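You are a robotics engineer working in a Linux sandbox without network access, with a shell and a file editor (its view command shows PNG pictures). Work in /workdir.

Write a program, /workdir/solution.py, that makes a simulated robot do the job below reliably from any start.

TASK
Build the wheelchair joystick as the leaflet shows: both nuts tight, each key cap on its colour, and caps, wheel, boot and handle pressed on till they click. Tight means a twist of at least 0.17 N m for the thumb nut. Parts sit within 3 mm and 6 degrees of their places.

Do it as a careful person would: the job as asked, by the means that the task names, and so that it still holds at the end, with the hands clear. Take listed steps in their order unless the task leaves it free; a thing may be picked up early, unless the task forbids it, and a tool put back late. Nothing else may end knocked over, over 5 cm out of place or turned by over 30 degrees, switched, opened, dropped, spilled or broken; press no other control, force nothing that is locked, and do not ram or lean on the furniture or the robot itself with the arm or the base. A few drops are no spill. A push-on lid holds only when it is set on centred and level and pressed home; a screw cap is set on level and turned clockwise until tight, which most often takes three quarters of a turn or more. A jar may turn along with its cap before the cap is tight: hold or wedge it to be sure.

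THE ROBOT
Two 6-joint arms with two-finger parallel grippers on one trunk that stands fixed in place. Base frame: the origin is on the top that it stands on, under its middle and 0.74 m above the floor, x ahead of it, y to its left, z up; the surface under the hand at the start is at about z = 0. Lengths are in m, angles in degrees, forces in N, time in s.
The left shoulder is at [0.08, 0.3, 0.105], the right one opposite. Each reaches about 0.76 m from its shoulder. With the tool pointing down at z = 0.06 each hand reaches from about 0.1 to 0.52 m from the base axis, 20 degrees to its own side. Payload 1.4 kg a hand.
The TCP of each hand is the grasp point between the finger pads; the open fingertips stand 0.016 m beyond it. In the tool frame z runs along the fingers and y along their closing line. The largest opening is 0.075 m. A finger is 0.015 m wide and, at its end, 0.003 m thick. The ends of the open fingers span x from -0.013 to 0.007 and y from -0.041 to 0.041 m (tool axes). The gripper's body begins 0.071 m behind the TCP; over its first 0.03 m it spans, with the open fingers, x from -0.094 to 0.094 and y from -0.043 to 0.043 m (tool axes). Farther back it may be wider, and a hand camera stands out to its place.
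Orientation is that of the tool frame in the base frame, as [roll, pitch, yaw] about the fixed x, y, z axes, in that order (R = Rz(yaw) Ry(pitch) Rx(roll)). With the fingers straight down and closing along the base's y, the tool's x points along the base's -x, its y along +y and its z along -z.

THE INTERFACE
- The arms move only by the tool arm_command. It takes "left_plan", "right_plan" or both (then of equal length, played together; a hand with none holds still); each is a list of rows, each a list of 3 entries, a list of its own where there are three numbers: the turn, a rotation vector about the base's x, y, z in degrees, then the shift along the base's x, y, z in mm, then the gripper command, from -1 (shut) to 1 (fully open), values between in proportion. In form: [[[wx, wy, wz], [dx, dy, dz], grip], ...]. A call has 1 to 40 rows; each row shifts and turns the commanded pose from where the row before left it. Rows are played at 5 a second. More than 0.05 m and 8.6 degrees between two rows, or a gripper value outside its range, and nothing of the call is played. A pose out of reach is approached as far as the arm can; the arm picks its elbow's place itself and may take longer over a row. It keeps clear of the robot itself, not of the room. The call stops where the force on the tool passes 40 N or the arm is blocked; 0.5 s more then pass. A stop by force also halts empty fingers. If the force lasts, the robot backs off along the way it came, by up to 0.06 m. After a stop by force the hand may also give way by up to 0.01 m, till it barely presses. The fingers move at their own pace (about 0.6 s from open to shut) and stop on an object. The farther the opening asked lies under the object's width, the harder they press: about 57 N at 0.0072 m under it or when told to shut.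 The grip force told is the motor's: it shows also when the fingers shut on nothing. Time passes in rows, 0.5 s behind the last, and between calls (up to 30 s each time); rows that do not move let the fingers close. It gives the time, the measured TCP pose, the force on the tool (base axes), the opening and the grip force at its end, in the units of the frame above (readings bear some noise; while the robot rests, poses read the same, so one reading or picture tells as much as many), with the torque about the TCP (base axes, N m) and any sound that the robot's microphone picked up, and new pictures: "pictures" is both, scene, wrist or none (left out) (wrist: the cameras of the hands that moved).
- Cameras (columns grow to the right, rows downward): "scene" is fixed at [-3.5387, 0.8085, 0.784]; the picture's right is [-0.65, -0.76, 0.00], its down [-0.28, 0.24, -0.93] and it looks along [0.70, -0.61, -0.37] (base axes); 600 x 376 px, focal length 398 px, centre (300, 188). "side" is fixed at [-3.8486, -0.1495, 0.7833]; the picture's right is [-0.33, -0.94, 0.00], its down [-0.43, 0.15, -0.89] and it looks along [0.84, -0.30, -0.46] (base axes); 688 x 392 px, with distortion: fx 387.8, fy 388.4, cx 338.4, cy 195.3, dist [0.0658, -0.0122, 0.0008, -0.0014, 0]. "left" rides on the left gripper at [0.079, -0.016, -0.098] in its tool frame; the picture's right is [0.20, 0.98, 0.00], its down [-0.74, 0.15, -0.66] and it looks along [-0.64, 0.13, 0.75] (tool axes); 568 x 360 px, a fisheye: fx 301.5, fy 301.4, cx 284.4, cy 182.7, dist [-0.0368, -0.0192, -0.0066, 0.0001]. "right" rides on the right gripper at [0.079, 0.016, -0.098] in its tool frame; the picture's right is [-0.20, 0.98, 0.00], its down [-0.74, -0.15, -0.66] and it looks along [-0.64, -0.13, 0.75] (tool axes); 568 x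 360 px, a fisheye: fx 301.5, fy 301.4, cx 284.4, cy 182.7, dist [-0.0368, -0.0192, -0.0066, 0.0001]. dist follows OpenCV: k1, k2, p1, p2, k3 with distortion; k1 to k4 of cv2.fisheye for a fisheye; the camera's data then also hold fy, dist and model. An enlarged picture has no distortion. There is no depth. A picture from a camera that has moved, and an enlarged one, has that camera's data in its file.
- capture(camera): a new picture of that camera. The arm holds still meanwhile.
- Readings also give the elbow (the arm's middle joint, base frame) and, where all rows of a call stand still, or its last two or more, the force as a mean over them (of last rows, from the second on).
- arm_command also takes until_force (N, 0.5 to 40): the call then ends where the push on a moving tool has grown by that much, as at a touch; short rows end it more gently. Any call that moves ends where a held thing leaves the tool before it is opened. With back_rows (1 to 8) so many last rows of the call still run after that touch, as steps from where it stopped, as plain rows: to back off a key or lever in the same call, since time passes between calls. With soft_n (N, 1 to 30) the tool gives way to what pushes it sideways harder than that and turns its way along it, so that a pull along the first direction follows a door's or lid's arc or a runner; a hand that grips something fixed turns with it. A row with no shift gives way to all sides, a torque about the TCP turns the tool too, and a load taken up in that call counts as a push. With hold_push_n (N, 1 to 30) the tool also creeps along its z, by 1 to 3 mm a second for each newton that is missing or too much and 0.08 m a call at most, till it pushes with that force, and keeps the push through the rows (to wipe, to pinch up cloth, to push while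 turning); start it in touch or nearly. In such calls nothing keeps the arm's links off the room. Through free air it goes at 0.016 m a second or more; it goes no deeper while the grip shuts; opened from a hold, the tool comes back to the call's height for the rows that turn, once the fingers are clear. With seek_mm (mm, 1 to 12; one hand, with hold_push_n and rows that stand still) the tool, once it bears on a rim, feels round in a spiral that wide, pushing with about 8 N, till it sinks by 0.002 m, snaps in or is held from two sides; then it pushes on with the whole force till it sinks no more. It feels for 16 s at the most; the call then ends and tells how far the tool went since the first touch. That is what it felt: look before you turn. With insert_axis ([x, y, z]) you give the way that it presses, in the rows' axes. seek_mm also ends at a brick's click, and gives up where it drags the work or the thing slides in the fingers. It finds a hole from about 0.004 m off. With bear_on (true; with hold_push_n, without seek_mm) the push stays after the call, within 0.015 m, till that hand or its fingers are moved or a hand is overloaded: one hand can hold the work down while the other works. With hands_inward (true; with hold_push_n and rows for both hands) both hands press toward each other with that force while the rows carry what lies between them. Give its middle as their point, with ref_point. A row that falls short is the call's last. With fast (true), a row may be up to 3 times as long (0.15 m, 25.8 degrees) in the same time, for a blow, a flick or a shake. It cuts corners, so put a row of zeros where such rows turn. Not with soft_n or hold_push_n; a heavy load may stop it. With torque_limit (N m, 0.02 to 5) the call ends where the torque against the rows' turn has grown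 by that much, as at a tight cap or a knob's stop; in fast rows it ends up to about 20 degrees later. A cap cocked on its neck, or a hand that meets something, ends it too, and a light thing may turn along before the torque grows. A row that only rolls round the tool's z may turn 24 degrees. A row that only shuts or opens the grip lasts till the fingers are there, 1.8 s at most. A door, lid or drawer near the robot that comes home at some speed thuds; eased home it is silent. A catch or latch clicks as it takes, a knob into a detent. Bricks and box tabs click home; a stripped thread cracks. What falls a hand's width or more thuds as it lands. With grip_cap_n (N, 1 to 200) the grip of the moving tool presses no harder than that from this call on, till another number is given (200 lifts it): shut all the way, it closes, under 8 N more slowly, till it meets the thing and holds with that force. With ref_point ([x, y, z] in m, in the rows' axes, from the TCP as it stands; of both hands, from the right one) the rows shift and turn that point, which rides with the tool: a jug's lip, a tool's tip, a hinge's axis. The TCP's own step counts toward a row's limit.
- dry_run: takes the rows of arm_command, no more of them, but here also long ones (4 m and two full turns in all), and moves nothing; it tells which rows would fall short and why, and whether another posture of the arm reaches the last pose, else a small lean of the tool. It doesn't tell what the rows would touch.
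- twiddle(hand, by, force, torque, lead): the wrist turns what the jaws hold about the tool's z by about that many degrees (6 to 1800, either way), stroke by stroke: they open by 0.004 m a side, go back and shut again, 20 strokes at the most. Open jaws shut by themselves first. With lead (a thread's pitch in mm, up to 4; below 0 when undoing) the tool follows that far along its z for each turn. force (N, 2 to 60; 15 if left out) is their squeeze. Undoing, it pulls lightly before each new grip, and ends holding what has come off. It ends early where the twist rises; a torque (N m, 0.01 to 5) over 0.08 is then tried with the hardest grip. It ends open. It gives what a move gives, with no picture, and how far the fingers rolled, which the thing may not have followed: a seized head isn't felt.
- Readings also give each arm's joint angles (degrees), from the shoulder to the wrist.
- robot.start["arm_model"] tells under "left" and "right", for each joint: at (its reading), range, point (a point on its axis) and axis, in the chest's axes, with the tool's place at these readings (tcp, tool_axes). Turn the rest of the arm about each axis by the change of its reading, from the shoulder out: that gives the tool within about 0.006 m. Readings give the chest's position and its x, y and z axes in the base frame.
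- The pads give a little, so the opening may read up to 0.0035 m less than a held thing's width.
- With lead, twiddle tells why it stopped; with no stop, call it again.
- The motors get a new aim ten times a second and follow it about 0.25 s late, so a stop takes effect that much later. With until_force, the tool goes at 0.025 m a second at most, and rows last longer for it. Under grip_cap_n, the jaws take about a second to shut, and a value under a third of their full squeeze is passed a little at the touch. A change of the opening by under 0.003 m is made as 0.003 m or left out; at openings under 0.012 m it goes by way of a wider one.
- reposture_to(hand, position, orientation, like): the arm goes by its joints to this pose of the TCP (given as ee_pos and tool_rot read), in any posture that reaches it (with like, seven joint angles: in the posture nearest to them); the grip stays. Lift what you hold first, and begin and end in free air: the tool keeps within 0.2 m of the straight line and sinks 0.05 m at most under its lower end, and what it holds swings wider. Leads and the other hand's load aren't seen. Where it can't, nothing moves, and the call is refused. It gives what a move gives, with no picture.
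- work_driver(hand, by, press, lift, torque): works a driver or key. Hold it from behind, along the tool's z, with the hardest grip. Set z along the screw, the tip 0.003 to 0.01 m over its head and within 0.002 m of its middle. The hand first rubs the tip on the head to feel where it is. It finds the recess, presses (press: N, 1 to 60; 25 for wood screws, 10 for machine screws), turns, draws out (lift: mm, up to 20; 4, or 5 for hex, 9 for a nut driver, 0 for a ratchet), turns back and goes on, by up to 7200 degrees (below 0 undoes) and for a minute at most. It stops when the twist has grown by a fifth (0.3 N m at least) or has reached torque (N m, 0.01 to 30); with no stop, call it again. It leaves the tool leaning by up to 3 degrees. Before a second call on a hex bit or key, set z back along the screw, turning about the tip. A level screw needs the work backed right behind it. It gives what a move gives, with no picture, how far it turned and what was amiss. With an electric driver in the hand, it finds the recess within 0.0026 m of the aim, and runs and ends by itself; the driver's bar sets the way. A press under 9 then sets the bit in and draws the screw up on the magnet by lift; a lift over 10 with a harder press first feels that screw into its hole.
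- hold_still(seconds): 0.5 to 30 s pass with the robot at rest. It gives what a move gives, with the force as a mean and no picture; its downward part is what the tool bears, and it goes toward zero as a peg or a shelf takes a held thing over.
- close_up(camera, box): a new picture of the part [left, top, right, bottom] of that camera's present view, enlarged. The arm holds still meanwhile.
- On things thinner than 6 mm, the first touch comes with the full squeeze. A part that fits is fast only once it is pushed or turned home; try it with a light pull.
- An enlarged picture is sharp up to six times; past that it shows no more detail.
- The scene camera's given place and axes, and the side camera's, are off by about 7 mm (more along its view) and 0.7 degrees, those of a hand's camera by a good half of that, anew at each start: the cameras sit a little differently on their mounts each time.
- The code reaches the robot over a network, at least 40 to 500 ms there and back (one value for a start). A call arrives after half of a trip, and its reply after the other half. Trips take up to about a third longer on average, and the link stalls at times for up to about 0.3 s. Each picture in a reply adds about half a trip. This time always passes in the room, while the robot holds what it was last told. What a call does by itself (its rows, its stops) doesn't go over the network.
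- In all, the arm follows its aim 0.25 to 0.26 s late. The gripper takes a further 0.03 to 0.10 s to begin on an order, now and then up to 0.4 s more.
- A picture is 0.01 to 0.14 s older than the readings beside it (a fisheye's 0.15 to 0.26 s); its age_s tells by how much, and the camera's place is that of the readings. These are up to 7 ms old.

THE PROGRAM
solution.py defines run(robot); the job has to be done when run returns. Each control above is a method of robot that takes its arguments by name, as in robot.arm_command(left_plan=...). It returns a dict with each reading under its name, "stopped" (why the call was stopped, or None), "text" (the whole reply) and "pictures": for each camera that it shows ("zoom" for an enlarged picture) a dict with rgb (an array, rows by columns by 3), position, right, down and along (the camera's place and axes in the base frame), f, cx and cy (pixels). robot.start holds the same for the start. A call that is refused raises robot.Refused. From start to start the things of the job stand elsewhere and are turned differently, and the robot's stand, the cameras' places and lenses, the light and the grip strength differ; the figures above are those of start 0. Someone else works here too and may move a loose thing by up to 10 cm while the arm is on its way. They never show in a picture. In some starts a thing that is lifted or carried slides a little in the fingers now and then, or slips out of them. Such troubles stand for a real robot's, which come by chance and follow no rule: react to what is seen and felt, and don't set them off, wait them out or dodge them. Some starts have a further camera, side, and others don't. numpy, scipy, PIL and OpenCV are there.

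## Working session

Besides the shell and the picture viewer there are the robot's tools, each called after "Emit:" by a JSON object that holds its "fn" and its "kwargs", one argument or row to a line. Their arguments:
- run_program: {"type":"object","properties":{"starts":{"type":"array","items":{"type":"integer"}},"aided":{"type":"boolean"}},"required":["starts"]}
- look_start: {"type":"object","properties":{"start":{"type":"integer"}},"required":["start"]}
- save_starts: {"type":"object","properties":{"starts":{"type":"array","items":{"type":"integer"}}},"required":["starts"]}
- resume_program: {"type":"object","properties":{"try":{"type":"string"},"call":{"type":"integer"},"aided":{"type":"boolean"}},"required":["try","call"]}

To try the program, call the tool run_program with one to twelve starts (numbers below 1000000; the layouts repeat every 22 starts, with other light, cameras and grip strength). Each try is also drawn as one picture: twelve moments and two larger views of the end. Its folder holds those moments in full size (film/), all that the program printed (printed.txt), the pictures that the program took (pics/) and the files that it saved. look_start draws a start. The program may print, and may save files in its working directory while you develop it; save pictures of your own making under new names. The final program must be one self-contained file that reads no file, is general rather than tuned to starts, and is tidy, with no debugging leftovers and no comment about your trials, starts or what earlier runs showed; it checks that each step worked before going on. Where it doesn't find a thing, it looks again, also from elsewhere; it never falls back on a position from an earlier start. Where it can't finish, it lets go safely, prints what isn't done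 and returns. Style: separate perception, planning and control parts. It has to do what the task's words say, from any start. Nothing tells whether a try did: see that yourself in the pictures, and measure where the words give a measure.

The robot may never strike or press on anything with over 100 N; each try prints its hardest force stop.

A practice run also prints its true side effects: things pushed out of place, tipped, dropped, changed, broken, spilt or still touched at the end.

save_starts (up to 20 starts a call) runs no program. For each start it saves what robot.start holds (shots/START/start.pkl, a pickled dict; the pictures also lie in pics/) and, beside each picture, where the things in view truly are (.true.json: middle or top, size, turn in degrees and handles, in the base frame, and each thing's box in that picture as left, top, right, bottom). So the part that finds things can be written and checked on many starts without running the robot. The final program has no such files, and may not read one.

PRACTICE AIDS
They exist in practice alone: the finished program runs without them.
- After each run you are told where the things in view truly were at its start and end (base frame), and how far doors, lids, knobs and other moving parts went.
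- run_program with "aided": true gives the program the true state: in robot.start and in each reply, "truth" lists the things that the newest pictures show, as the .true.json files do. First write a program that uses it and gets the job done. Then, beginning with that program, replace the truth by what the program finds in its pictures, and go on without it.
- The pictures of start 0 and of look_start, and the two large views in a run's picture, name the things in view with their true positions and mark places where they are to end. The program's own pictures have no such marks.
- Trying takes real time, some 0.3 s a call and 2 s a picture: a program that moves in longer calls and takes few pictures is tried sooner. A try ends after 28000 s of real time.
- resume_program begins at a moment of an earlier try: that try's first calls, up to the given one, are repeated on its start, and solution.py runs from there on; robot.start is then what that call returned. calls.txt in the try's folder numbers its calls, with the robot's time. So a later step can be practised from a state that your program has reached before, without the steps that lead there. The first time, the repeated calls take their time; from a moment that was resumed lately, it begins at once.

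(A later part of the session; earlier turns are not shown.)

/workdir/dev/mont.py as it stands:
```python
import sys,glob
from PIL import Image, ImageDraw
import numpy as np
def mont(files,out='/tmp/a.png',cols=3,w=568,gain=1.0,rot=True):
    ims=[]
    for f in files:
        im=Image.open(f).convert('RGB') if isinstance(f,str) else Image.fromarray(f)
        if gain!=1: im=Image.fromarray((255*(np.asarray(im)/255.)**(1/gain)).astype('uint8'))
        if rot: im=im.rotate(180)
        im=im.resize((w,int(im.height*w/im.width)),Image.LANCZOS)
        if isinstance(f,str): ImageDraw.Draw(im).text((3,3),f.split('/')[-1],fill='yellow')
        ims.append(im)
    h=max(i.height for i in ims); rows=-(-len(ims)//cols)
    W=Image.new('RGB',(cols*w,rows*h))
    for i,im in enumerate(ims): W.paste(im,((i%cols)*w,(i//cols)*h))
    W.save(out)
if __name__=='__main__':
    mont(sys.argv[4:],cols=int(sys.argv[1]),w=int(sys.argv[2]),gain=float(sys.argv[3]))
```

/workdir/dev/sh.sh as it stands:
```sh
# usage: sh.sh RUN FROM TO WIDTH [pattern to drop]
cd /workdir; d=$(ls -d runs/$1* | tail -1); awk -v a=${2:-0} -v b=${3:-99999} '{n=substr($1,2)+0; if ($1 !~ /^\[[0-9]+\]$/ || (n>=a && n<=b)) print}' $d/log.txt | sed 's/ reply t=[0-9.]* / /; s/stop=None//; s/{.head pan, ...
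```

```bash
cd /workdir && sh dev/sh.sh 031_start4 689 716 220 "candidate|right z=|left z=|miss"; ls runs/031_start4/ov_69* runs/031_start4/ov_71*; sh dev/sh.sh 031_start6 697 756 220 "candidate|left z=|miss|review"
```

```text
[689] look cover [0.01 -0.04 -0.15 -0.77 -0.8 0.1 ] 0.965 0.929 357.047 z 34.982
[689] seated speed wheel [-0.29 -0.18 0.04 -0.32 -0.3 0.08] 0.516 0.371
[689] REL [('stick unit', [29.7, -0.1, 47.0], -90.0, 0), ('circuit board', [-30.5, -0.5, 18.0], 0.0, 0), ('joystick cover', [0.7, -0.7, 43.0], 0.0, 0), ('thumb nut', [77.2, -0.5, 50.0], 11.0, 0), ('thumb nut', [-76.5, -0
[689] STATE state_689.pkl
[689] STEP rubber boot
[690] TAKE rubber boot [354.26 -303.27 0.06] right 0 0 63.000
[693] look rubber boot [0.06 0.08 -9.49 0.49 -0.66 0.05] 0.487 0.371 84.699 z 0.111
[693] SETBACK the rubber boot is not where it was
[712] FOUND rubber boot [354.19 -303.46 -0.74] 3.161
[712] STEP rubber boot
[713] TAKE rubber boot [354.19 -303.46 -0.74] right 0 0 63.000
[716] look rubber boot [-0. 0. 6.01 0.1 0.93 0.94] 0.208 0.130 35.701 z 0.199
[716] SETBACK the rubber boot is not where it was
 File "solution.py", line 2336, in run
 job.persist(left[0]); job.done.append(left.pop(0).kind.name); rel(job)
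 ~~~~~~~~~~~^^^^^^^^^
 File "solution.py", line 2021, in persist
 raise Setback(f"the {step.kind.name} could not be fitted")
<run_path>.Setback: the rubber boot could not be fitted

runs/031_start4/ov_693_124.jpg
runs/031_start4/ov_716_125.jpg
[697] look cover [0.06 0.01 0.28 0.4 0.91 0.42] 0.948 0.930 361.812 z 34.713
[697] seated speed wheel [-0.08 -0.32 -0.18 -0.16 -0.43 0.1 ] 0.753 0.637
[697] REL [('stick unit', [29.8, 0.2, 47.0], 0.0, 0), ('joystick cover', [-0.6, 0.8, 43.0], 1.0, 0), ('thumb nut', [76.7, 0.4, 50.0], 131.0, 0), ('thumb nut', [-77.3, 0.4, 50.0], 111.0, 0), ('key cap', [-12.6, 18.1, 50.0
[697] STATE state_697.pkl
[697] STEP rubber boot
[698] TAKE rubber boot [253.95 -243.97 0.23] right 0 0 63.000
[700] right z=57.2 lag=[0.47 -0.28 -0.2 0.33 0.4 -1.08] F=[0.9 -0.6 0.4] Tz=[0. 0.07 0.01] w=63 gf=0.1 
[701] look rubber boot [0. 0. 1.05 0.45 0.95 0.02] 0.272 0.106 45.779 z 0.253
[701] SETBACK the rubber boot is not where it was
[702] right z=113.6 lag=[0.39 0.12 -0.2 0.12 0.62 -4.69] F=[-0.1 0.2 -0.9] Tz=[-0.01 -0.02 0.01] w=63 gf=0.1 
[704] right z=134.7 lag=[0.2 -0.54 0.13 0.7 -0.06 -0.24] F=[0.4 -0.9 1.3] Tz=[-0.03 -0.01 0.03] w=75 gf=0.1 
[707] right z=217.9 lag=[0.43 0.01 -0.04 0.69 0.53 -2.12] F=[0.2 -0.1 0.3] Tz=[-0.04 0.02 -0.01] w=75 gf=0.0 
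[710] right z=138.5 lag=[0.52 -0.16 0.13 0.2 -0.45 -1.53] F=[0.9 0.3 1.1] Tz=[-0.02 0. 0.01] w=75 gf=0.0 
[713] right z=132.7 lag=[0.15 0.32 0. 0.75 0.92 -2.32] F=[-0.2 0.1 0.9] Tz=[-0.01 -0.01 0.01] w=75 gf=0.1 
[716] right z=216.8 lag=[0.65 0.01 0.16 0.48 -0.17 -3.23] F=[0.5 0.2 0.9] Tz=[0.03 0.04 -0.01] w=75 gf=0.0 
[719] right z=138.3 lag=[0.41 0.18 -0.13 1.17 0.34 -1.78] F=[-0.4 0. 1.2] Tz=[0. 0.02 0.01] w=75 gf=0.1 
[720] FOUND rubber boot [253.63 -244.12 -0.01] 6.815
[720] STEP rubber boot
[721] TAKE rubber boot [253.63 -244.12 -0.01] right 15 0 63.000
[723] right z=56.4 lag=[0.45 -0.22 0.24 1.17 0.82 -1.61] F=[1.2 -0.5 0.9] Tz=[-0.03 0. 0. ] w=63 gf=0.1 
[724] look rubber boot [0.01 -0.05 5.33 -0.19 0.9 1.02] 0.707 0.598 117.859 z 1.008
[725] right z=50.3 lag=[0.47 0.19 -0.26 0.29 -0.34 -2.41] F=[-0.8 -0.1 -0.1] Tz=[-0.03 0. 0.02] w=63 gf=0.1 
[726] right z=28.3 lag=[0.61 0.28 -0.15 0.59 0.2 -1.61] F=[-0.1 -0.2 0. ] Tz=[0.02 0.02 0.02] w=63 gf=0.1 
[727] right z=20.8 lag=[0.4 0.17 -0.15 1.29 0.01 -1.27] F=[0.2 0.2 1. ] Tz=[-0.02 0. -0.01] w=63 gf=0.1 
[728] TRUTH rubber boot [261. -248. 13.] yaw 26.000 tilt 0 moved [0. 0. 0.]
[728] right z=19.8 lag=[0.4 0.17 -0.15 0.29 0.41 -2.27] F=[-1. -1. -0.1] Tz=[0. 0.01 0.06] w=34 gf=15.2 
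[729] in hand rubber boot firm [-0. 0.04 0. -0.71 -0.04 -0.07] 0.197 slid [0.02 4.38 -0. -2.29 0.17 3.89] 0.331
[730] TRUTH rubber boot [260. -248. 40.] yaw 26.000 tilt 0 moved [-1. 0. 27.]
[730] right z=46.3 lag=[0.39 0.4 -0.15 -0.23 -0.21 -3.77] F=[-0.3 0.2 0.1] Tz=[0.01 -0.03 -0.04] w=32 gf=9.3 
[732] TRUTH rubber boot [272. -557. 105.] yaw -40.000 tilt 1 moved [12. -309. 65.]
[732] right z=114.2 lag=[0.12 -0.18 0.11 1.22 0.16 -2.19] F=[0.6 0. 0. ] Tz=[0.01 0.01 0.02] w=32 gf=9.0 
[733] in hand rubber boot firm [-0.01 -0.04 -0. 0.65 -0.09 0.05] 0.228 slid [0.02 7.4 -0.02 -1.48 0.23 6.26] 0.265
[734] look cover [0.01 -0.02 -0.19 -0.27 -0.83 -0.03] 0.987 0.980 350.750 z 34.685
[735] spigot [0.67 -0.27 0. ] 0.694 0.443 35.815
[736] TRUTH rubber boot [291. -533. 105.] yaw -40.000 tilt 1 moved [19. 24. 0.]
[736] right z=114.1 lag=[0.26 -0.24 -0.01 1.06 0.26 -3.39] F=[1. -1. 0.2] Tz=[-0.01 -0.03 -0.02] w=32 gf=9.3 
[737] TRUTH rubber boot [291. -533. 82.] yaw -40.000 tilt 1 moved [0. 0. -23.]
[737] right z=91.2 lag=[0.41 -0.45 -0.32 -0. -0.02 -2.49] F=[2. -1. -1.1] Tz=[-0.04 -0.02 -0.01] w=40 gf=15.7 
[738] right z=91.0 lag=[0.26 -0.48 -0.24 -0.07 0.36 -1.76] F=[-0.2 0.1 -0.3] Tz=[0.02 0.02 -0.01] w=40 gf=14.4 
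[739] in hand rubber boot firm [0.01 -0.03 -0.01 0.56 0.35 0.08] 0.670 slid [0.01 -0.91 -0.01 0.59 0.38 -0.08] 0.704
[739] look cover [0.1 -0.06 0.22 0.98 0.7 -0.27] 0.943 0.916 347.002 z 34.415
[740] TRUTH stick unit [291. -532. 47.] yaw -40.000 tilt 0 moved [1. 0. 0.]
[740] TRUTH rubber boot [291. -533. 80.] yaw -40.000 tilt 0 moved [0. 0. -2.]
[740] right z=88.5 lag=[0.54 -0.18 -0.27 -0.82 0.73 -2.34] F=[-0.4 0.5 -0.3] Tz=[0. -0.02 0. ] w=40 gf=14.5 
[741] TRUTH rubber boot [292. -533. 80.] yaw -40.000 tilt 0 moved [1. 0. 0.]
[741] right z=88.8 lag=[0.47 -0.27 -0.29 -1.15 0.78 -2.58] F=[-2.4 -0.2 -0.6] Tz=[0.04 0. 0.02] w=40 gf=14.1 
[742] TRUTH rubber boot [292. -533. 74.] yaw -40.000 tilt 0 moved [0. 0. -6.]
[742] right z=82.9 lag=[0.52 -0.2 -0.29 -0.96 0.6 -1.9 ] F=[0.4 0. 0. ] Tz=[0. -0.02 -0.04] w=40 gf=13.9 
[742] sunk to 18.854 of 18.167
[743] TRUTH rubber boot [292. -533. 68.] yaw -40.000 tilt 0 moved [0. 0. -6.]
[743] right z=76.6 lag=[0.45 -0.29 -0.29 -0.46 0.72 -0.66] F=[-0.8 -0.4 1.1] Tz=[-0.02 -0.02 0. ] w=40 gf=14.8 
[743] sunk to 12.559 of 11.333
[744] TRUTH rubber boot [292. -533. 62.] yaw -40.000 tilt 0 moved [0. 0. -6.]
[744] right z=70.7 lag=[0.38 -0.38 -0.29 -0.45 0.55 1.52] F=[0.7 -1. 3.8] Tz=[0.03 0.01 0. ] w=40 gf=14.3 
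[744] sunk to 6.654 of 4.500
[745] TRUTH stick unit [292. -533. 48.] yaw -40.000 tilt 2 moved [1. -1. 1.]
[745] TRUTH rubber boot [293. -534. 61.] yaw -40.000 tilt 4 moved [1. -1. -1.]
[745] right z=68.8 lag=[-0.4 -0.56 -0.22 -1. -0.58 8.04] F=[0.9 0. 5.5] Tz=[0.07 0. -0.02] w=40 gf=12.0 
[746] TRUTH rubber boot [293. -533. 61.] yaw -40.000 tilt 4 moved [0. 1. 0.]
[746] right z=69.5 lag=[0.24 -0.39 -0.29 -0.35 0.55 0.32] F=[-0.2 -0.6 2.8] Tz=[0.04 -0.01 -0.02] w=40 gf=11.6 
[746] felt 5.434
[747] right z=69.5 lag=[0.24 -0.39 -0.29 -0.35 0.55 0.32] F=[0.2 -0.6 2.5] Tz=[0.04 -0.01 0.01] w=39 gf=56.3 
[748] TRUTH stick unit [292. -533. 47.] yaw -40.000 tilt 2 moved [0. 0. -1.]
[748] right z=68.2 lag=[-1.98 -0.76 0.2 -1.63 -3.39 23.67] F=[1.7 -2.8 15.6] Tz=[0.19 0.12 -0.06] w=39 gf=56.3 
[749] TRUTH joystick case [267. -513. 27.] yaw -40.000 tilt 0 moved [0. 0. -1.]
[749] TRUTH stick unit [292. -533. 48.] yaw -40.000 tilt 2 moved [0. 0. 1.]
[749] TRUTH rubber boot [293. -534. 60.] yaw -40.000 tilt 6 moved [0. -1. -1.]
[749] right z=66.1 lag=[-3.28 -1.24 0.16 -1.97 -6.42 38.15] F=[-0.8 -0.5 21.1] Tz=[0.16 0.15 0.02] w=39 gf=56.6 
[750] TRUTH key cap [247. -519. 50.] yaw 144.000 tilt 0 moved [1. 0. 0.]
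[750] TRUTH joystick case [268. -514. 27.] yaw -40.000 tilt 0 moved [1. -1. 0.]
[750] TRUTH joystick cover [268. -513. 43.] yaw -39.000 tilt 0 moved [1. -1. 0.]
[750] TRUTH thumb nut [209. -464. 50.] yaw 71.000 tilt 0 moved [1. -1. 0.]
[750] TRUTH key cap [270. -492. 50.] yaw 145.000 tilt 0 moved [1. -1. 0.]
[750] TRUTH stick unit [291. -532. 47.] yaw -40.000 tilt 0 moved [-1. 1. -1.]
[750] TRUTH thumb nut [328. -563. 50.] yaw 91.000 tilt 0 moved [2. -1. 0.]
[750] TRUTH speed wheel [235. -486. 53.] yaw -134.000 tilt 0 moved [2. -1. 0.]
[750] TRUTH circuit board [245. -494. 18.] yaw -40.000 tilt 0 moved [2. -1. 0.]
[750] TRUTH key cap [259. -506. 50.] yaw -58.000 tilt 0 moved [2. -1. 0.]
[750] TRUTH rubber boot [291. -532. 57.] yaw -40.000 tilt 0 moved [-2. 2. -3.]
[750] right z=61.3 lag=[-4.22 -1.3 0.22 -2.94 -8.39 47.62] F=[-0.9 0. 26.1] Tz=[-0.2 -0.04 0.01] w=39 gf=56.4 {'heard': 'snap'}
[751] TRUTH joystick case [268. -514. 28.] yaw -40.000 tilt 0 moved [0. 0. 1.]
[751] right z=65.3 lag=[0.55 0.2 -0.3 -1.8 0.9 -4.3 ] F=[-1.5 1.5 -1.8] Tz=[-0.14 -0.03 -0.05] w=39 gf=56.4 
[752] TRUTH joystick case [269. -514. 28.] yaw -40.000 tilt 0 moved [1. 0. 0.]
[752] right z=65.6 lag=[0.44 -0.1 -0.2 -0.1 0.4 -4. ] F=[-0.7 1.3 0.5] Tz=[-0.01 0.01 -0.02] w=50 gf=0.0 
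[753] right z=103.1 lag=[0.43 -0.1 -0.1 0.08 0.38 -3.02] F=[0.4 0.2 -0.3] Tz=[0. -0.03 0.03] w=50 gf=0.0 
[754] look cover [-0.04 0.01 0.14 1.07 -0.44 0.32] 0.860 0.797 357.355 z 34.731
[754] seated rubber boot [-0.09 -0.1 0.06 -0.36 0.39 0.15] 0.582 0.499
[754] REL [('stick unit', [28.4, 0.4, 47.0], 0.0, 0), ('joystick cover', [-1.4, 0.1, 43.0], 1.0, 0), ('thumb nut', [76.7, 0.4, 50.0], 131.0, 0), ('thumb nut', [-78.1, -0.3, 50.0], 111.0, 0), ('key cap', [-13.4, 17.5, 50.
[754] STATE state_754.pkl
[754] STEP handle
[754] SETBACK the handle cannot be brought within reach
[755] right z=148.0 lag=[0.23 -0.33 -0.09 0.05 0.44 -2.06] F=[-0.7 0.5 -0.7] Tz=[-0.05 0.02 0.03] w=50 gf=0.1 
 File "solution.py", line 2336, in run
 job.persist(left[0]); job.done.append(left.pop(0).kind.name); rel(job)
 ~~~~~~~~~~~^^^^^^^^^
 File "solution.py", line 2021, in persist
 raise Setback(f"the {step.kind.name} could not be fitted")
<run_path>.Setback: the handle could not be fitted
```

```bash
cd /workdir && cat src/c_pictures.py
```

```text
# ======================================================================================================================
# Perception: pictures, and fitting a model's outline to them
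# ======================================================================================================================

OPPONENT = np.array([[1, 1, 1], [4.5, -4.5, 0], [-2.25, -2.25, 4.5]], np.float32) / 3


class Picture:
    """A hand camera's picture. Its camera pose is the best known one; 'told' is the one from the motors."""

    def __init__(self, data):
        self.rgb = data["rgb"]
        self.size = np.array(self.rgb.shape[1::-1])
        self.focal = np.array([data["f"], data.get("fy", data["f"])])
        self.middle = np.array([data["cx"], data["cy"]]) - 0.5
        self.fisheye = np.r_[data["dist"][::-1], 1] if data.get("model") == "fisheye" else None
        self.told = pose(data["position"], square_up(np.array([data["right"], data["down"], data["along"]]).T))
        self.camera = self.told
        self.calibration = self.table_colour = self.told_tool = self.opening = self.load = None

    def colours(self):
        """Brightness, redness and blueness relative to the table top."""
        return (self.rgb / self.table_colour).astype(np.float32) @ OPPONENT.T

    @property
    def tool(self):
        return self.camera @ inverse(self.calibration.mount)

    @property
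    def hand(self):
        return hand_model(round(self.opening / MM)), self.tool

    @property
    def riders(self):
        """The hand, and what it holds."""
        return [self.hand] + ([(self.load[0], self.tool @ self.load[1])] if self.load else [])

    def table_top(self):
        """Which pixels show bare table, by its hue. Patches of shadow on a wall come near it, but not on average."""
        brightness, redness, blueness = cv2.split(cv2.blur(self.colours, (5, 5)))
        mask = (brightness > 0.4) & (np.abs(redness) < 0.1 * brightness)
        mask &= (blueness < 0.07 * brightness) & (blueness > -0.15 * brightness)
        patch = cv2.connectedComponents(mask.astype(np.uint8))[1]
        return mask & (np.bincount(patch.ravel(), (blueness - 0.035 * brightness).ravel()) < 0)[patch]

    def pixels(self, points):
        local = apply(inverse(self.camera), np.atleast_2d(points))
        off = np.maximum(np.hypot(local[:, 0], local[:, 1]), 1e-12)
        angle = np.minimum(np.arctan2(off, local[:, 2]), 1.35)
        radius = np.tan(angle) if self.fisheye is None else angle * np.polyval(self.fisheye, angle ** 2)
        return local[:, :2] * (radius / off)[:, None] * self.focal + self.middle

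    def local_rays(self, pixels):
        flat = (np.atleast_2d(pixels) - self.middle) / self.focal
        radius = np.maximum(np.hypot(flat[:, 0], flat[:, 1]), 1e-12)
        angle = np.arctan(radius)
        if self.fisheye is not None:
            for _ in range(8):
                angle = np.minimum(radius / np.polyval(self.fisheye, angle ** 2), 1.35)
        return np.c_[flat * (np.sin(angle) / radius)[:, None], np.cos(angle)]

    def rays(self, pixels):
        return self.local_rays(pixels) @ self.camera[:3, :3].T

    def on_level(self, pixels, height):
        """Where the pixels' rays meet a level plane."""
        rays = self.rays(pixels)
        return self.camera[:3, 3] + rays * (height - self.camera[2, 3]) / np.minimum(rays[:, 2:], -1e-3)

    def inside(self, pixels, margin=2.0):
        result = np.all((pixels > margin) & (pixels < self.size - 1 - margin), axis=1)
        if self.fisheye is not None:
            result &= np.linalg.norm((pixels - self.middle) / self.focal, axis=1) < 0.9
        return result

    def sample(self, pixels):
        grid = np.asarray(pixels, np.float32).reshape(len(pixels), -1, 2)
        values = cv2.remap(self.colours, grid, None, cv2.INTER_LINEAR, borderMode=cv2.BORDER_REPLICATE)
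        return values.reshape(*np.shape(pixels)[:-1], 3)

    def scale_at(self, point):
        """Pixels per metre at a point."""
        return self.focal[0] / np.linalg.norm(point - self.camera[:3, 3])


def first_hits(scene, eye, rays):
    """For each ray: the distance, the colour and the identity of the first piece that it meets, or of the table."""
    depth = np.full(len(rays), np.inf)
    colour = np.tile(TABLE, (len(rays), 1))
    identity = np.zeros(len(rays), np.int64)
    for pieces, frame in scene:
        local_eye, local_rays = apply(inverse(frame), eye), rays @ frame[:3, :3]
        for piece in pieces:
            reach = piece.hit(local_eye, local_rays)
            nearer = reach < depth
            depth[nearer], colour[nearer], identity[nearer] = reach[nearer], piece.colour, id(piece)
    return depth, colour, identity


def visible_outline(picture, pieces, frame, others, spacing=4.0):
    """Outline points that can be seen: place, direction, outward picture normal and expected colour step."""
    eye = picture.camera[:3, 3]
    rows = []
    for piece in (piece for piece in pieces if piece.traced):
        starts, ends = (apply(frame, corners) for corners in piece.outline(apply(inverse(frame), eye)))
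        lengths = np.linalg.norm(picture.pixels(ends) - picture.pixels(starts), axis=1)
        bounds = np.cumsum(np.minimum(lengths, 2000))
        marks = np.arange(spacing / 2, bounds[-1] if len(bounds) else 0, spacing)
        if len(marks):
            edge = np.searchsorted(bounds, marks)
            share = (bounds[edge] - marks) / np.minimum(lengths, 2000)[edge]
            rows.append((starts[edge] + share[:, None] * (ends - starts)[edge], unit(ends - starts)[edge],
                         np.tile(apply(frame, piece.centre), (len(marks), 1)),
                         np.tile(piece.colour, (len(marks), 1))))
    if not rows:
        return (np.zeros((0, 3)),) * 4
    points, directions, centres, own = (np.concatenate(column) for column in zip(*rows))
    keep = picture.inside(picture.pixels(points), 4)
    points, directions, centres, own = points[keep], directions[keep], centres[keep], own[keep]
    outward = unit(np.cross(directions, points - eye))
    outward *= np.sign(np.sum(outward * (points - centres), axis=1))[:, None]
    reach = np.linalg.norm(points - eye, axis=1)
    margin = np.maximum(1.5 * reach / picture.focal[0], 0.5 * MM)[:, None]
    scene = [(pieces, frame)] + list(others)
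    depth_in, colour_in, _ = first_hits(scene, eye, unit(points - outward * margin - eye))
    depth_out, colour_out, _ = first_hits(scene, eye, unit(points + outward * margin - eye))
    step = (colour_out - own) @ OPPONENT.T
    seen = (np.abs(colour_in - own).sum(1) < 0.2) & (np.linalg.norm(step, axis=1) > 0.17)
    seen &= (depth_in > reach - 8 * MM) & (depth_out > reach - 2.5 * margin[:, 0])
    return points[seen], directions[seen], outward[seen], step[seen]


def find_edges(picture, points, directions, outward, steps, search):
    """Looks across the outline for the expected colour step. Gives the edge's rays and which were found."""
    pixels = picture.pixels(points)
    along = unit(picture.pixels(points + directions * 1e-4) - pixels)
    normal = along[:, ::-1] * (1, -1)
    normal *= np.sign(np.sum(normal * (picture.pixels(points + outward * 1e-4) - pixels), axis=1))[:, None]
    span = max(search * picture.scale_at(points.mean(0)), 2.5)
    pitch = max(0.5, span / 30)
    offsets = np.arange(-span - 3, span + 3 + pitch, pitch)
    lines = pixels[:, None] + normal[:, None] * offsets[:, None]
    colours = sum(picture.sample(lines + along[:, None] * side) for side in (-1.3, 0, 1.3)) / 3
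    profile = np.einsum("nkc,nc->nk", colours, steps / np.sum(steps ** 2, axis=1, keepdims=True))
    blur = max(0.9, 0.13 * MM * picture.scale_at(points.mean(0)), pitch) / pitch
    slope = gaussian_filter1d(profile, blur, axis=1, order=1, mode="nearest") * blur * 2.5
    peaks = (slope[:, 1:-1] >= slope[:, :-2]) & (slope[:, 1:-1] > slope[:, 2:]) & (np.abs(offsets[1:-1]) <= span)
    merit = np.where(peaks, np.minimum(slope[:, 1:-1], 0.6) * (1 - 0.5 * (offsets[1:-1] / span) ** 2), 0)
    best, rows = merit.argmax(1) + 1, np.arange(len(points))
    before, top, after = slope[rows, best - 1], slope[rows, best], slope[rows, best + 1]
    offset = offsets[best] + pitch * np.clip((after - before) / np.maximum(4 * top - 2 * before - 2 * after, 1e-9),
                                             -0.5, 0.5)
    return picture.rays(pixels + normal * offset[:, None]), merit.max(1) > 0.11


class Fit:
    """A fitted pose, and how much of its visible outline lies on edges.

    support is that share for the whole outline, and weakest for those stretches that face the worst supported way.
    """

    def __init__(self, frame, length=0.0, support=0.0, weakest=0.0):
        self.pose, self.length, self.support, self.weakest = frame, length, support, weakest

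    @property
    def merit(self):
        """The length of outline that lies on edges, less that which does not."""
        return self.length * (2 - 1 / max(self.support, 0.01))

    def good(self, support=0.5, length=15 * MM):
        return self.support >= support and self.length >= length and self.weakest >= support / 2


def fit_outline(pictures, pieces, prior, spread, others=(), searches=(4 * MM, 2 * MM, 1 * MM, 0.6 * MM), axes=None):
    """Moves a model from its prior pose till its outline lies on the pictures' edges.

    spread holds the prior's deviations: three turns in degrees and three shifts in millimetres, along axes.
    """
    basis = np.kron(np.eye(2), np.eye(3) if axes is None else axes[:3, :3])
    stiffness = basis @ np.diag((np.array(spread, float) * np.repeat([DEG, MM], 3)) ** -2) @ basis.T
    frame, fit = prior, Fit(prior)
    ways = np.array([(np.cos(angle), np.sin(angle), 0) for angle in np.arange(0, np.pi, np.pi / 12)])
    for search in searches:
        rows, expected, facing = [], 0.0, np.full(len(ways), 1e-9)
        for picture in pictures:
            points, directions, outward, steps = visible_outline(picture, pieces, frame, others)
            if len(points) >= 4:
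                rays, found = find_edges(picture, points, directions, outward, steps, search)
                eye = picture.camera[:3, 3]
                pixel = np.linalg.norm(points - eye, axis=1) / picture.focal[0]
                expected += pixel.sum()
                facing += pixel @ (outward @ ways.T) ** 2
                rows.append(np.c_[apply(inverse(frame), points), unit(np.cross(directions, rays)),
                                  np.tile(eye, (len(points), 1)), pixel][found])
        if sum(map(len, rows)) < 4:
            return Fit(frame)
        local, normals, eyes, pixel = np.split(np.concatenate(rows), [3, 6, 9], axis=1)
        pixel = pixel[:, 0]
        noise = 0.08 * MM + 0.3 * pixel
        for width in (1.0, 0.6, 0.35, 0.25, 0.2):
            points = apply(frame, local)
            errors = np.sum((points - eyes) * normals, axis=1)
            slopes = np.c_[np.cross(points - frame[:3, 3], normals), normals]
            share = 1 / (1 + (errors / np.maximum(search * width, 1.3 * noise)) ** 2) ** 2
            weights = share * np.minimum(4 * pixel / (4 * MM), 0.5) / noise ** 2
            information = slopes.T @ (slopes * weights[:, None])
            pull = slopes.T @ (weights * errors) + stiffness @ step_between(prior, frame)
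            frame = nudge(frame, -np.linalg.solve(information + stiffness, pull))
        met = pixel * (np.abs(errors) < 0.25 * MM + 0.7 * pixel)
        fit = Fit(frame, 4 * met.sum(), met.sum() / expected, np.min(met @ (normals @ ways.T) ** 2 / facing))
    return fit
```

```bash
cd /workdir && ls runs/031_start6/ov_7[0-5]* runs/031_start15/ov_1[12]* ; python3 dev/mont.py 3 520 1.3 runs/031_start4/ov_693_124.jpg runs/031_start4/ov_716_125.jpg runs/031_start6/ov_701* runs/031_start6/ov_724* runs/031_start6/ov_729* runs/031_start6/ov_733* runs/031_start6/ov_735* runs/031_start6/ov_739_*  | tail -1
```

```text
runs/031_start15/ov_1103_157.jpg
runs/031_start15/ov_1108_158.jpg
runs/031_start15/ov_1109_159.jpg
runs/031_start15/ov_1110_160.jpg
runs/031_start15/ov_1114_161.jpg
runs/031_start15/ov_1114_162.jpg
runs/031_start15/ov_1192_163.jpg
runs/031_start15/ov_1192_164.jpg
runs/031_start15/ov_1203_165.jpg
runs/031_start15/ov_1203_166.jpg
runs/031_start6/ov_701_133.jpg
runs/031_start6/ov_724_134.jpg
runs/031_start6/ov_729_135.jpg
runs/031_start6/ov_733_136.jpg
runs/031_start6/ov_734_137.jpg
runs/031_start6/ov_735_138.jpg
runs/031_start6/ov_739_139.jpg
runs/031_start6/ov_739_140.jpg
runs/031_start6/ov_754_141.jpg
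runs/031_start6/ov_754_142.jpg
```

View /tmp/a.png

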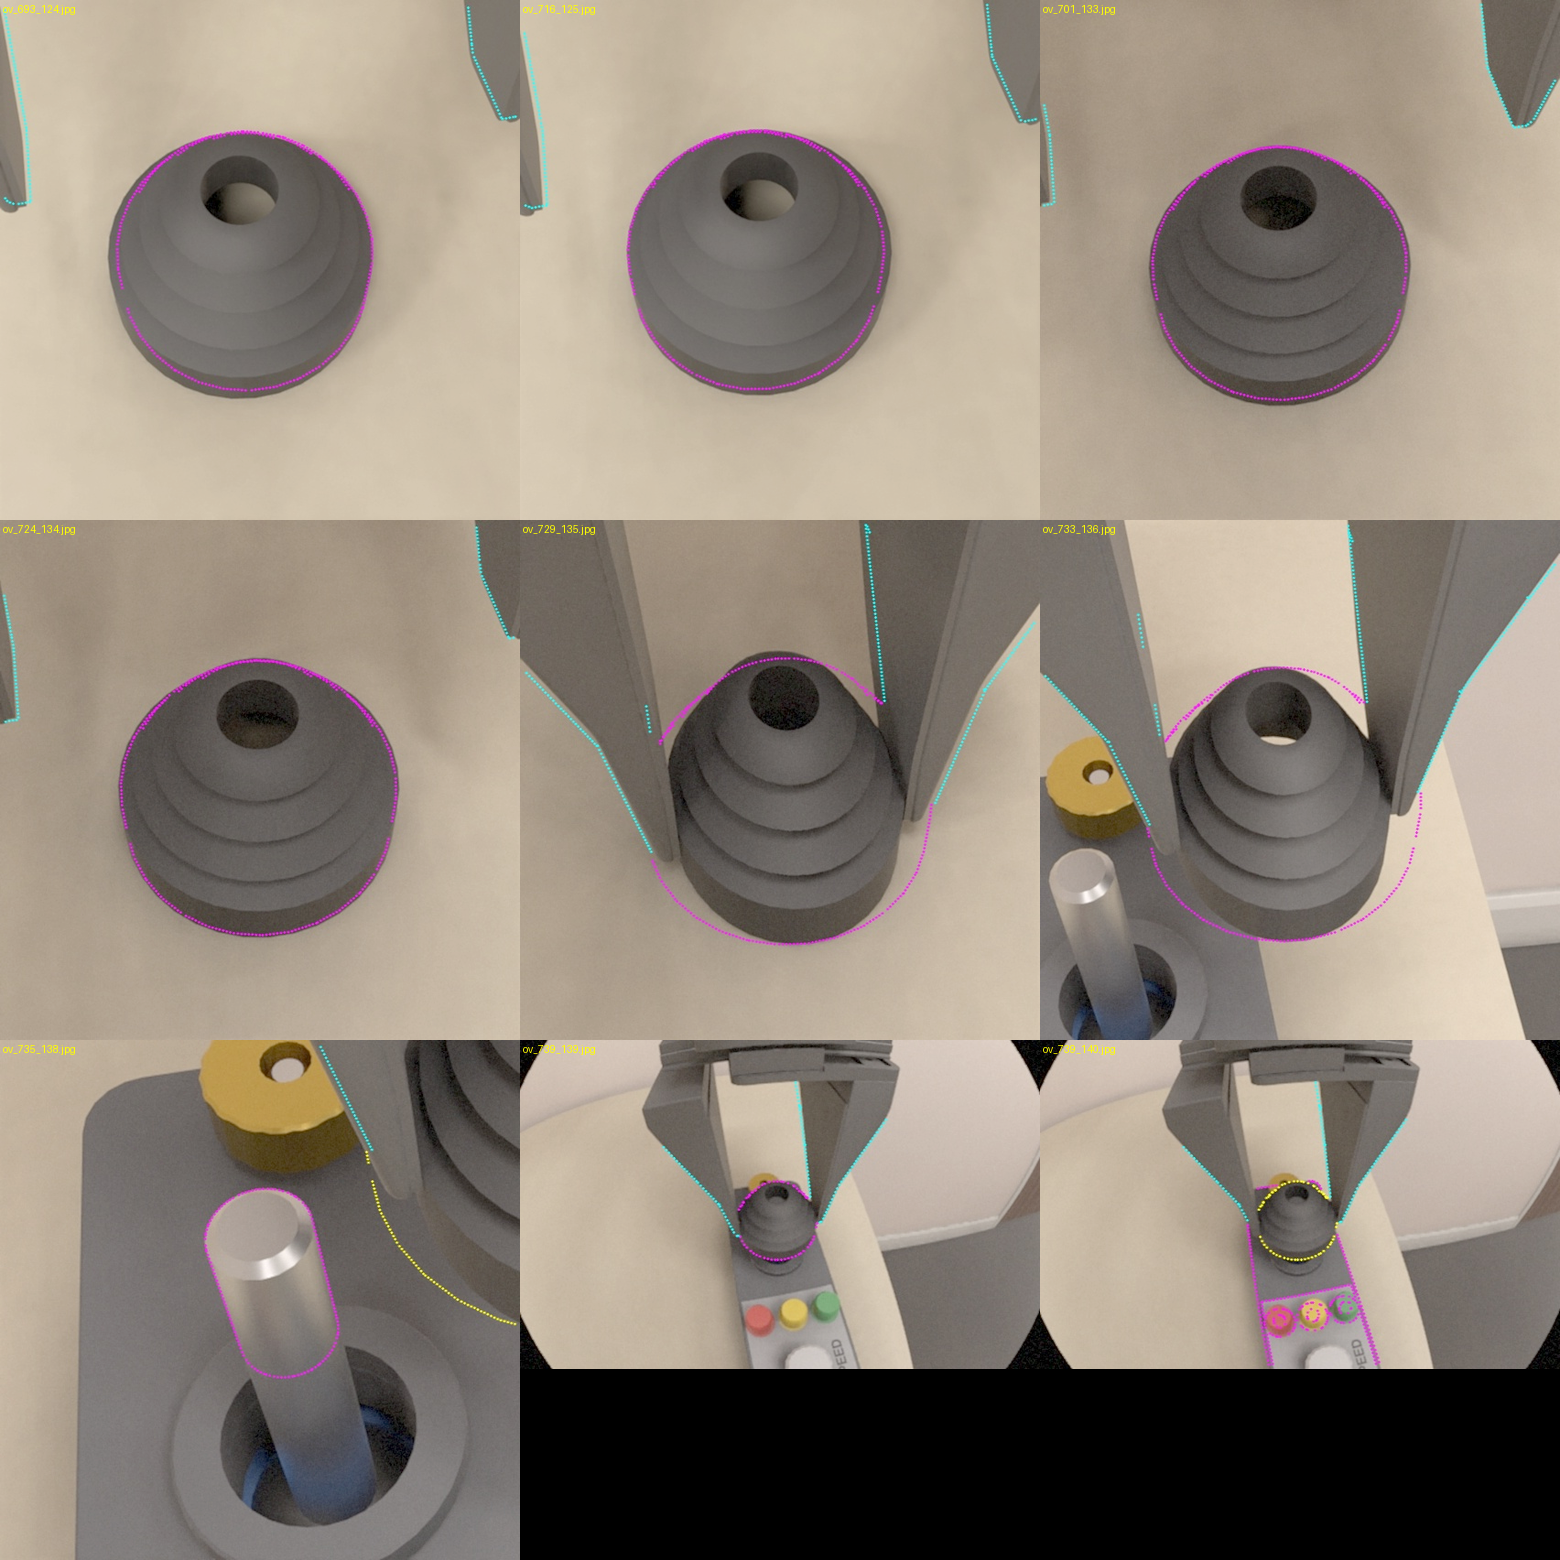

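```bash
cd /workdir && for s in 9 15 1; do echo "=== $s"; grep -E "FOUND|TAKE|PUT|STEP|SETBACK" runs/031_start$s/log.txt | cut -c1-130 | grep -v "handle"; done
```

```text
=== 9
[136] TAKE case [ 352.51 -208.09   -0.35] right 0 0 75.000
[145] PUT case [ 265.16 -504.86    0.  ] -45.000
[147] SETBACK the case slipped out of the fingers
[167] FOUND case [ 348.12 -211.85   -1.42] -47.551
[168] TAKE case [ 348.12 -211.85   -1.42] right 0 0 75.000
[177] PUT case [ 265.16 -504.86    0.  ] -45.000
[185] STEP circuit board
[186] TAKE circuit board [354.34 -54.31   0.24] right 270 0 40.000
[196] PUT circuit board [ 324.98 -158.96    0.  ] 48.000
[206] TAKE circuit board [ 325.59 -162.1     0.27] right 0 0 40.000
[232] STEP stick unit
[233] TAKE stick unit [117.25  30.04   0.71] right 0 0 32.000
[265] STEP cover
[266] TAKE cover [235.01  24.81   0.04] right 0 0 75.000
[331] SETBACK the cover does not go into its seat
[350] PUT cover [152.81 -14.48   0.  ] 72.000
[358] STEP cover
[359] TAKE cover [152.95 -14.78   0.41] right 0 0 75.000
[463] SETBACK the cover does not go into its seat
[482] PUT cover [ 334.16 -421.82    0.  ] -44.000
[490] STEP cover
[491] TAKE cover [ 334.23 -421.84    0.71] right 0 0 75.000
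[524] STEP thumb nut
[525] TAKE thumb nut [ 226.36 -124.91    0.13] right 30 0 43.500
[657] STEP thumb nut
[658] TAKE thumb nut [ 554.69 -331.11   -0.13] right 90 0 43.500
[797] STEP green cap
[798] TAKE green cap [ 163.27 -200.12   -0.13] right 330 0 36.000
[824] SETBACK the green cap did not click
[844] STEP green cap
[857] SETBACK the green cap did not click
[877] STEP green cap
[890] SETBACK the green cap did not click
[910] STEP green cap
[923] SETBACK the green cap did not click
[943] STEP green cap
[956] SETBACK the green cap did not click
[976] STEP green cap
[989] SETBACK the green cap did not click
=== 15
[141] TAKE case [222.72  -2.64  -0.35] right 0 0 75.000
[151] PUT case [ 318.19 -431.76    0.  ] -17.000
[160] STEP circuit board
[168] TAKE circuit board [105.27 171.77   0.08] right 90 -28 40.000
[178] PUT circuit board [219.8  -22.97   0.  ] 40.000
[188] TAKE circuit board [220.35 -23.25   0.36] right 0 0 40.000
[213] STEP stick unit
[214] TAKE stick unit [ 251.27 -117.81    0.71] right 0 0 32.000
[247] STEP cover
[250] TAKE cover [323.2  339.11   0.27] left 180 0 75.000
[259] SETBACK the cover slipped out of the fingers
[279] FOUND cover [321.38 339.33   0.01] 83.455
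[279] STEP cover
[280] TAKE cover [321.38 339.33   0.01] left 180 0 75.000
[289] PUT cover [164.87  23.26   0.  ] 92.000
[300] TAKE cover [164.89  24.16   0.79] right 0 0 75.000
[407] SETBACK the cover does not go into its seat
[426] PUT cover [ 379.8 -300.1    0. ] 0.000
[434] STEP cover
[435] TAKE cover [ 380.49 -299.86    0.54] right 0 0 75.000
[538] SETBACK the cover does not go into its seat
[557] PUT cover [ 379.8 -300.1    0. ] 0.000
[565] STEP cover
[566] TAKE cover [ 379.38 -300.1     0.33] right 0 0 75.000
[593] STEP thumb nut
[594] TAKE thumb nut [ 131.88 -129.07    0.02] right 75 0 43.500
[735] STEP thumb nut
[736] TAKE thumb nut [ 227.29 -295.67    0.11] right 345 0 43.500
[881] STEP green cap
[882] TAKE green cap [237.67 158.69  -0.25] right 300 0 36.000
[916] SETBACK the green cap did not click
[936] STEP green cap
[949] STEP yellow cap
[950] TAKE yellow cap [ 200.59 -133.09   -0.09] right 45 0 36.000
[977] STEP red cap
[978] TAKE red cap [381.83 -51.92  -0.09] right 15 0 36.000
[1007] STEP speed wheel
[1008] TAKE speed wheel [ 67.66 -82.41   0.1 ] right 30 -28 43.500
[1017] PUT speed wheel [132.38  -9.01   0.  ] -4.000
[1026] TAKE speed wheel [134.06  -8.51  -0.01] right 75 0 43.500
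[1053] STEP rubber boot
[1056] TAKE rubber boot [297.7  137.98   0.28] left 315 0 63.000
[1065] PUT rubber boot [209.8  -40.29   0.  ] -20.000
[1073] SETBACK the rubber boot is not where it was
[1092] FOUND rubber boot [210.63 -39.99   0.08] -1.598
[1092] STEP rubber boot
[1095] TAKE rubber boot [210.63 -39.99   0.08] right 60 0 63.000
[1169] SETBACK the rubber boot did not click
[1189] STEP rubber boot
=== 1
[140] TAKE case [ 248.84 -138.72   -0.39] right 0 0 75.000
[149] PUT case [ 254.55 -494.35    0.  ] -45.000
[157] STEP circuit board
[160] TAKE circuit board [113.9   27.54   0.04] left 180 40 40.000
[169] PUT circuit board [132.68  -8.81   0.  ] 76.000
[180] TAKE circuit board [134.29 -10.04  -0.02] right 0 0 40.000
[210] STEP stick unit
[211] TAKE stick unit [318.22 -44.99   0.65] right 90 0 32.000
[243] STEP cover
[246] TAKE cover [286.3  196.04  -0.01] left 180 0 75.000
[255] PUT cover [137.52  10.59   0.  ] 76.000
[266] TAKE cover [137.44  11.58   0.29] right 0 0 75.000
[347] SETBACK the cover does not go into its seat
[366] PUT cover [ 333.98 -241.68    0.  ] 12.000
[374] STEP cover
[375] TAKE cover [ 333.71 -242.54    0.4 ] right 0 0 75.000
[463] SETBACK the cover does not go into its seat
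[482] PUT cover [ 333.98 -241.68    0.  ] 12.000
[490] STEP cover
[491] TAKE cover [ 333.49 -241.3     0.36] right 0 0 75.000
[579] SETBACK the cover does not go into its seat
[598] PUT cover [ 333.98 -241.68    0.  ] 12.000
[606] STEP cover
[607] TAKE cover [ 333.63 -241.16    0.52] right 0 0 75.000
[695] SETBACK the cover does not go into its seat
[714] PUT cover [ 333.98 -241.68    0.  ] 12.000
[722] STEP cover
[723] TAKE cover [ 333.45 -241.51    0.65] right 0 0 75.000
[767] STEP thumb nut
[768] TAKE thumb nut [258.    86.46  -0.14] right 75 0 43.500
[845] SETBACK the cover is not where it was
[864] FOUND case [ 220.98 -498.88   -0.33] -65.794
[865] TAKE case [ 220.98 -498.88   -0.33] right 0 0 75.000
[868] SETBACK the case is not where it was
[887] FOUND case [ 221.2  -498.72   -0.47] -65.726
[888] TAKE case [ 221.2  -498.72   -0.47] right 0 0 75.000
[891] SETBACK the case is not where it was
[910] FOUND case [ 221.13 -498.72   -0.35] -65.766
[911] TAKE case [ 221.13 -498.72   -0.35] right 0 0 75.000
[920] PUT case [ 329.09 -242.72    0.  ] 12.000
[925] SETBACK something lies under the case
[944] FOUND green cap [345.66  33.16  -0.03] 0.482
[944] PUT case [ 260.84 -522.84    0.  ] -48.000
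[949] SETBACK something lies under the case
[968] PUT case [ 260.84 -522.84    0.  ] -48.000
[973] SETBACK something lies under the case
[974] PUT case [ 260.84 -522.84    0.  ] -48.000
```

```bash
cd /workdir && grep -E "REL" runs/031_start{1,9,15}/log.txt | grep -v "cover" | cut -c1-250;  sh dev/sh.sh 031_start1 266 310 200 "candidate|miss"
```

```text
runs/031_start1/log.txt:[210]    REL [('circuit board', [-31.1, -0.9, 18.0], 0.0, 0)]
runs/031_start1/log.txt:[243]    REL [('stick unit', [30.4, 0.2, 47.0], 0.0, 0), ('circuit board', [-31.1, -0.9, 18.0], 0.0, 0)]
runs/031_start9/log.txt:[232]    REL [('circuit board', [-30.4, 0.7, 18.0], 1.0, 0)]
runs/031_start9/log.txt:[265]    REL [('stick unit', [29.7, 1.4, 47.0], 1.0, 0), ('circuit board', [-30.4, 0.7, 18.0], 1.0, 0)]
runs/031_start15/log.txt:[213]    REL [('circuit board', [-31.3, -0.2, 18.0], 0.0, 0)]
runs/031_start15/log.txt:[247]    REL [('stick unit', [30.1, 0.8, 47.0], 0.0, 0), ('circuit board', [-31.3, -0.2, 18.0], 0.0, 0)]
[266] left z=219.8 lag=[-0.14 -0.05 0.37 0.99 -0.1 -0.26] F=[0.3 0.2 0.9] Tz=[0. -0.02 -0.02] w=74 gf=0.1 
[269] left z=140.3 lag=[0.12 0.15 0.03 -0.39 0.19 0.28] F=[0.7 0.2 0.5] Tz=[0.01 0. 0. ] w=74 gf=0.0 
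[272] left z=136.0 lag=[0.08 -0.2 0.1 0.39 -0.31 1.1 ] F=[0.1 1. 1.3] Tz=[0.01 0.02 -0.02] w=74 gf=0.2 
[275] left z=220.8 lag=[0.23 -0.06 -0.33 0.41 1.17 0.81] F=[0.1 0.2 -0.1] Tz=[0.01 -0.01 0.02] w=74 gf=0.1 
[278] left z=141.1 lag=[-0.02 -0.1 -0.06 -0.3 0.07 1.14] F=[0.3 0.3 0.8] Tz=[-0.02 -0.02 -0.04] w=74 gf=0.0 
[279] review rubber boot [-0.02 -0.08 -0.43 -0.11 0.8 0.27] 0.893 0.821
[279] FOUND cover [321.38 339.33 0.01] 83.455
[279] STEP cover
[280] TAKE cover [321.38 339.33 0.01] left 180 0 75.000
[282] left z=52.0 lag=[0.12 -0.33 0.04 0.4 0.63 1.31] F=[-0.2 -0.6 0.8] Tz=[0.03 0.02 0.03] w=74 gf=0.0 
[283] look cover [0.01 -0. -0.17 0.36 -0.55 0.24] 1.000 1.000 832.084 z 0.254
[284] left z=42.4 lag=[0.24 -0.15 0.17 -0.3 0.38 0.59] F=[-0.4 0.4 -1.2] Tz=[0. -0.01 -0.02] w=74 gf=0.1 
[285] left z=27.6 lag=[0.32 -0.18 0.29 0.86 0.63 2.44] F=[-0.4 0.8 -0.1] Tz=[0.01 0.06 0.01] w=74 gf=0.1 
[286] left z=18.0 lag=[0.14 -0.48 0.1 0.3 0.01 1.82] F=[0.4 -0.1 0.1] Tz=[0.04 -0.02 0.02] w=74 gf=0.0 
[287] TRUTH joystick cover [331. 341. 10.] yaw 83.000 tilt 0 moved [-1. 0. 0.]
[287] left z=17.2 lag=[0.12 -0.07 0.01 0.2 -0.39 0.92] F=[-0.4 -0.6 1.2] Tz=[-0.06 0.07 -0.01] w=55 gf=55.8 
[288] in hand cover firm [-0.04 0.12 -0.2 0.63 0.14 -0.9 ] 0.994 slid [-0.02 0.14 -0.2 0.66 0.13 -0.94] 0.994
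[289] TRUTH joystick cover [329. 342. 33.] yaw 83.000 tilt 1 moved [-2. 1. 23.]
[289] left z=41.3 lag=[0.11 0.45 0.02 -2.05 -0.02 -3.15] F=[0.3 -0.2 -1.4] Tz=[0.01 -0.01 0. ] w=55 gf=55.6 
[289] PUT cover [164.87 23.26 0. ] 92.000
[291] TRUTH joystick cover [175. 24. 29.] yaw 92.000 tilt 1 moved [-154. -318. -4.]
[291] left z=42.8 lag=[-0. 0.02 -0.15 -0.01 -1.2 0.89] F=[-0.3 -0.3 -0.7] Tz=[-0.03 0.03 0.02] w=55 gf=55.3 
[292] in hand cover firm [0.12 -0.79 -0.01 -0.01 -0.05 5.4 ] 0.967 slid [0.05 -0.89 0. -0.17 -0.02 5.61] 0.997
[293] TRUTH joystick cover [175. 25. 15.] yaw 92.000 tilt 0 moved [0. 1. -14.]
[293] left z=28.8 lag=[-0.22 -0.09 0.01 0.16 -0.79 0.5 ] F=[0. 0.4 -0.7] Tz=[-0.02 0.01 -0.02] w=55 gf=55.0 
[294] TRUTH joystick cover [175. 26. 10.] yaw 92.000 tilt 0 moved [0. 1. -5.]
[294] left z=23.1 lag=[-0.24 -0.09 0.01 0.03 -0.82 3.8 ] F=[1.5 -1.5 2.5] Tz=[0.13 0.06 0.03] w=55 gf=55.8 
[294] down 0.777
[295] left z=20.8 lag=[0.27 0.19 0.11 0.03 0.28 1.4 ] F=[-0.3 0.8 0.1] Tz=[0.03 -0.03 0.01] w=75 gf=0.1 
[296] left z=48.3 lag=[0.68 0.28 0. -0.18 0.72 -3.44] F=[1.1 -0.1 -0.8] Tz=[-0.03 0.01 0. ] w=75 gf=0.0 
[297] look cover [-0.04 0.03 0.07 0.01 0.47 0.79] 1.000 1.000 833.386 z 0.793
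[299] left z=160.1 lag=[0.03 0.18 -0.2 0.98 -0.24 0.11] F=[0.8 0.3 0.4] Tz=[0.02 0. -0.02] w=75 gf=0.0 
[300] TAKE cover [164.89 24.16 0.79] right 0 0 75.000
[302] right z=53.1 lag=[0.02 -0.26 -0.11 0. -1.23 1.56] F=[0.1 -0.6 0.5] Tz=[0. -0.01 0.01] w=75 gf=0.1 
[303] look cover [-0.03 0.03 0.01 -1.68 0.8 -0.66] 0.998 0.997 881.522 z 0.132
[304] right z=42.3 lag=[-0.06 -0.53 -0.03 0.74 -0.93 0.98] F=[-0.4 -0.9 -0.3] Tz=[-0.03 -0.01 -0.01] w=75 gf=0.1 
[305] right z=25.5 lag=[0.05 -0.6 0.05 0.59 -0.7 0.87] F=[-0.1 0.2 0.8] Tz=[-0.01 0. 0.01] w=75 gf=0.0 
[306] right z=17.6 lag=[-0.16 -0.29 0.05 0.12 -1.27 -0.21] F=[-0.5 -1.6 0.3] Tz=[0.04 -0.04 0. ] w=75 gf=0.1 
[307] TRUTH joystick cover [174. 26. 10.] yaw 92.000 tilt 0 moved [-1. 0. 0.]
[307] right z=17.6 lag=[-0.06 -0.38 0.05 0.32 -0.97 -0.21] F=[0.6 2. 1.3] Tz=[-0.07 -0.01 0.06] w=55 gf=55.8 
[308] in hand cover firm [-0.02 0.19 0.15 0.26 0.05 -0.12] 0.982 slid [-0.01 0.2 0.15 0.27 0.05 -0.13] 0.982
[309] TRUTH joystick cover [174. 25. 32.] yaw 92.000 tilt 1 moved [0. -1. 22.]
[309] right z=40.0 lag=[-0.66 -0.21 0.06 -0.25 -1.78 -5.91] F=[0.1 0.4 -1.1] Tz=[0. -0.04 0.03] w=55 gf=55.7 
 File "solution.py", line 2336, in run
 job.persist(left[0]); job.done.append(left.pop(0).kind.name); rel(job)
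 ~~~~~~~~~~~^^^^^^^^^
 File "solution.py", line 2021, in persist
 raise Setback(f"the {step.kind.name} could not be fitted")
<run_path>.Setback: the handle could not be fitted
```

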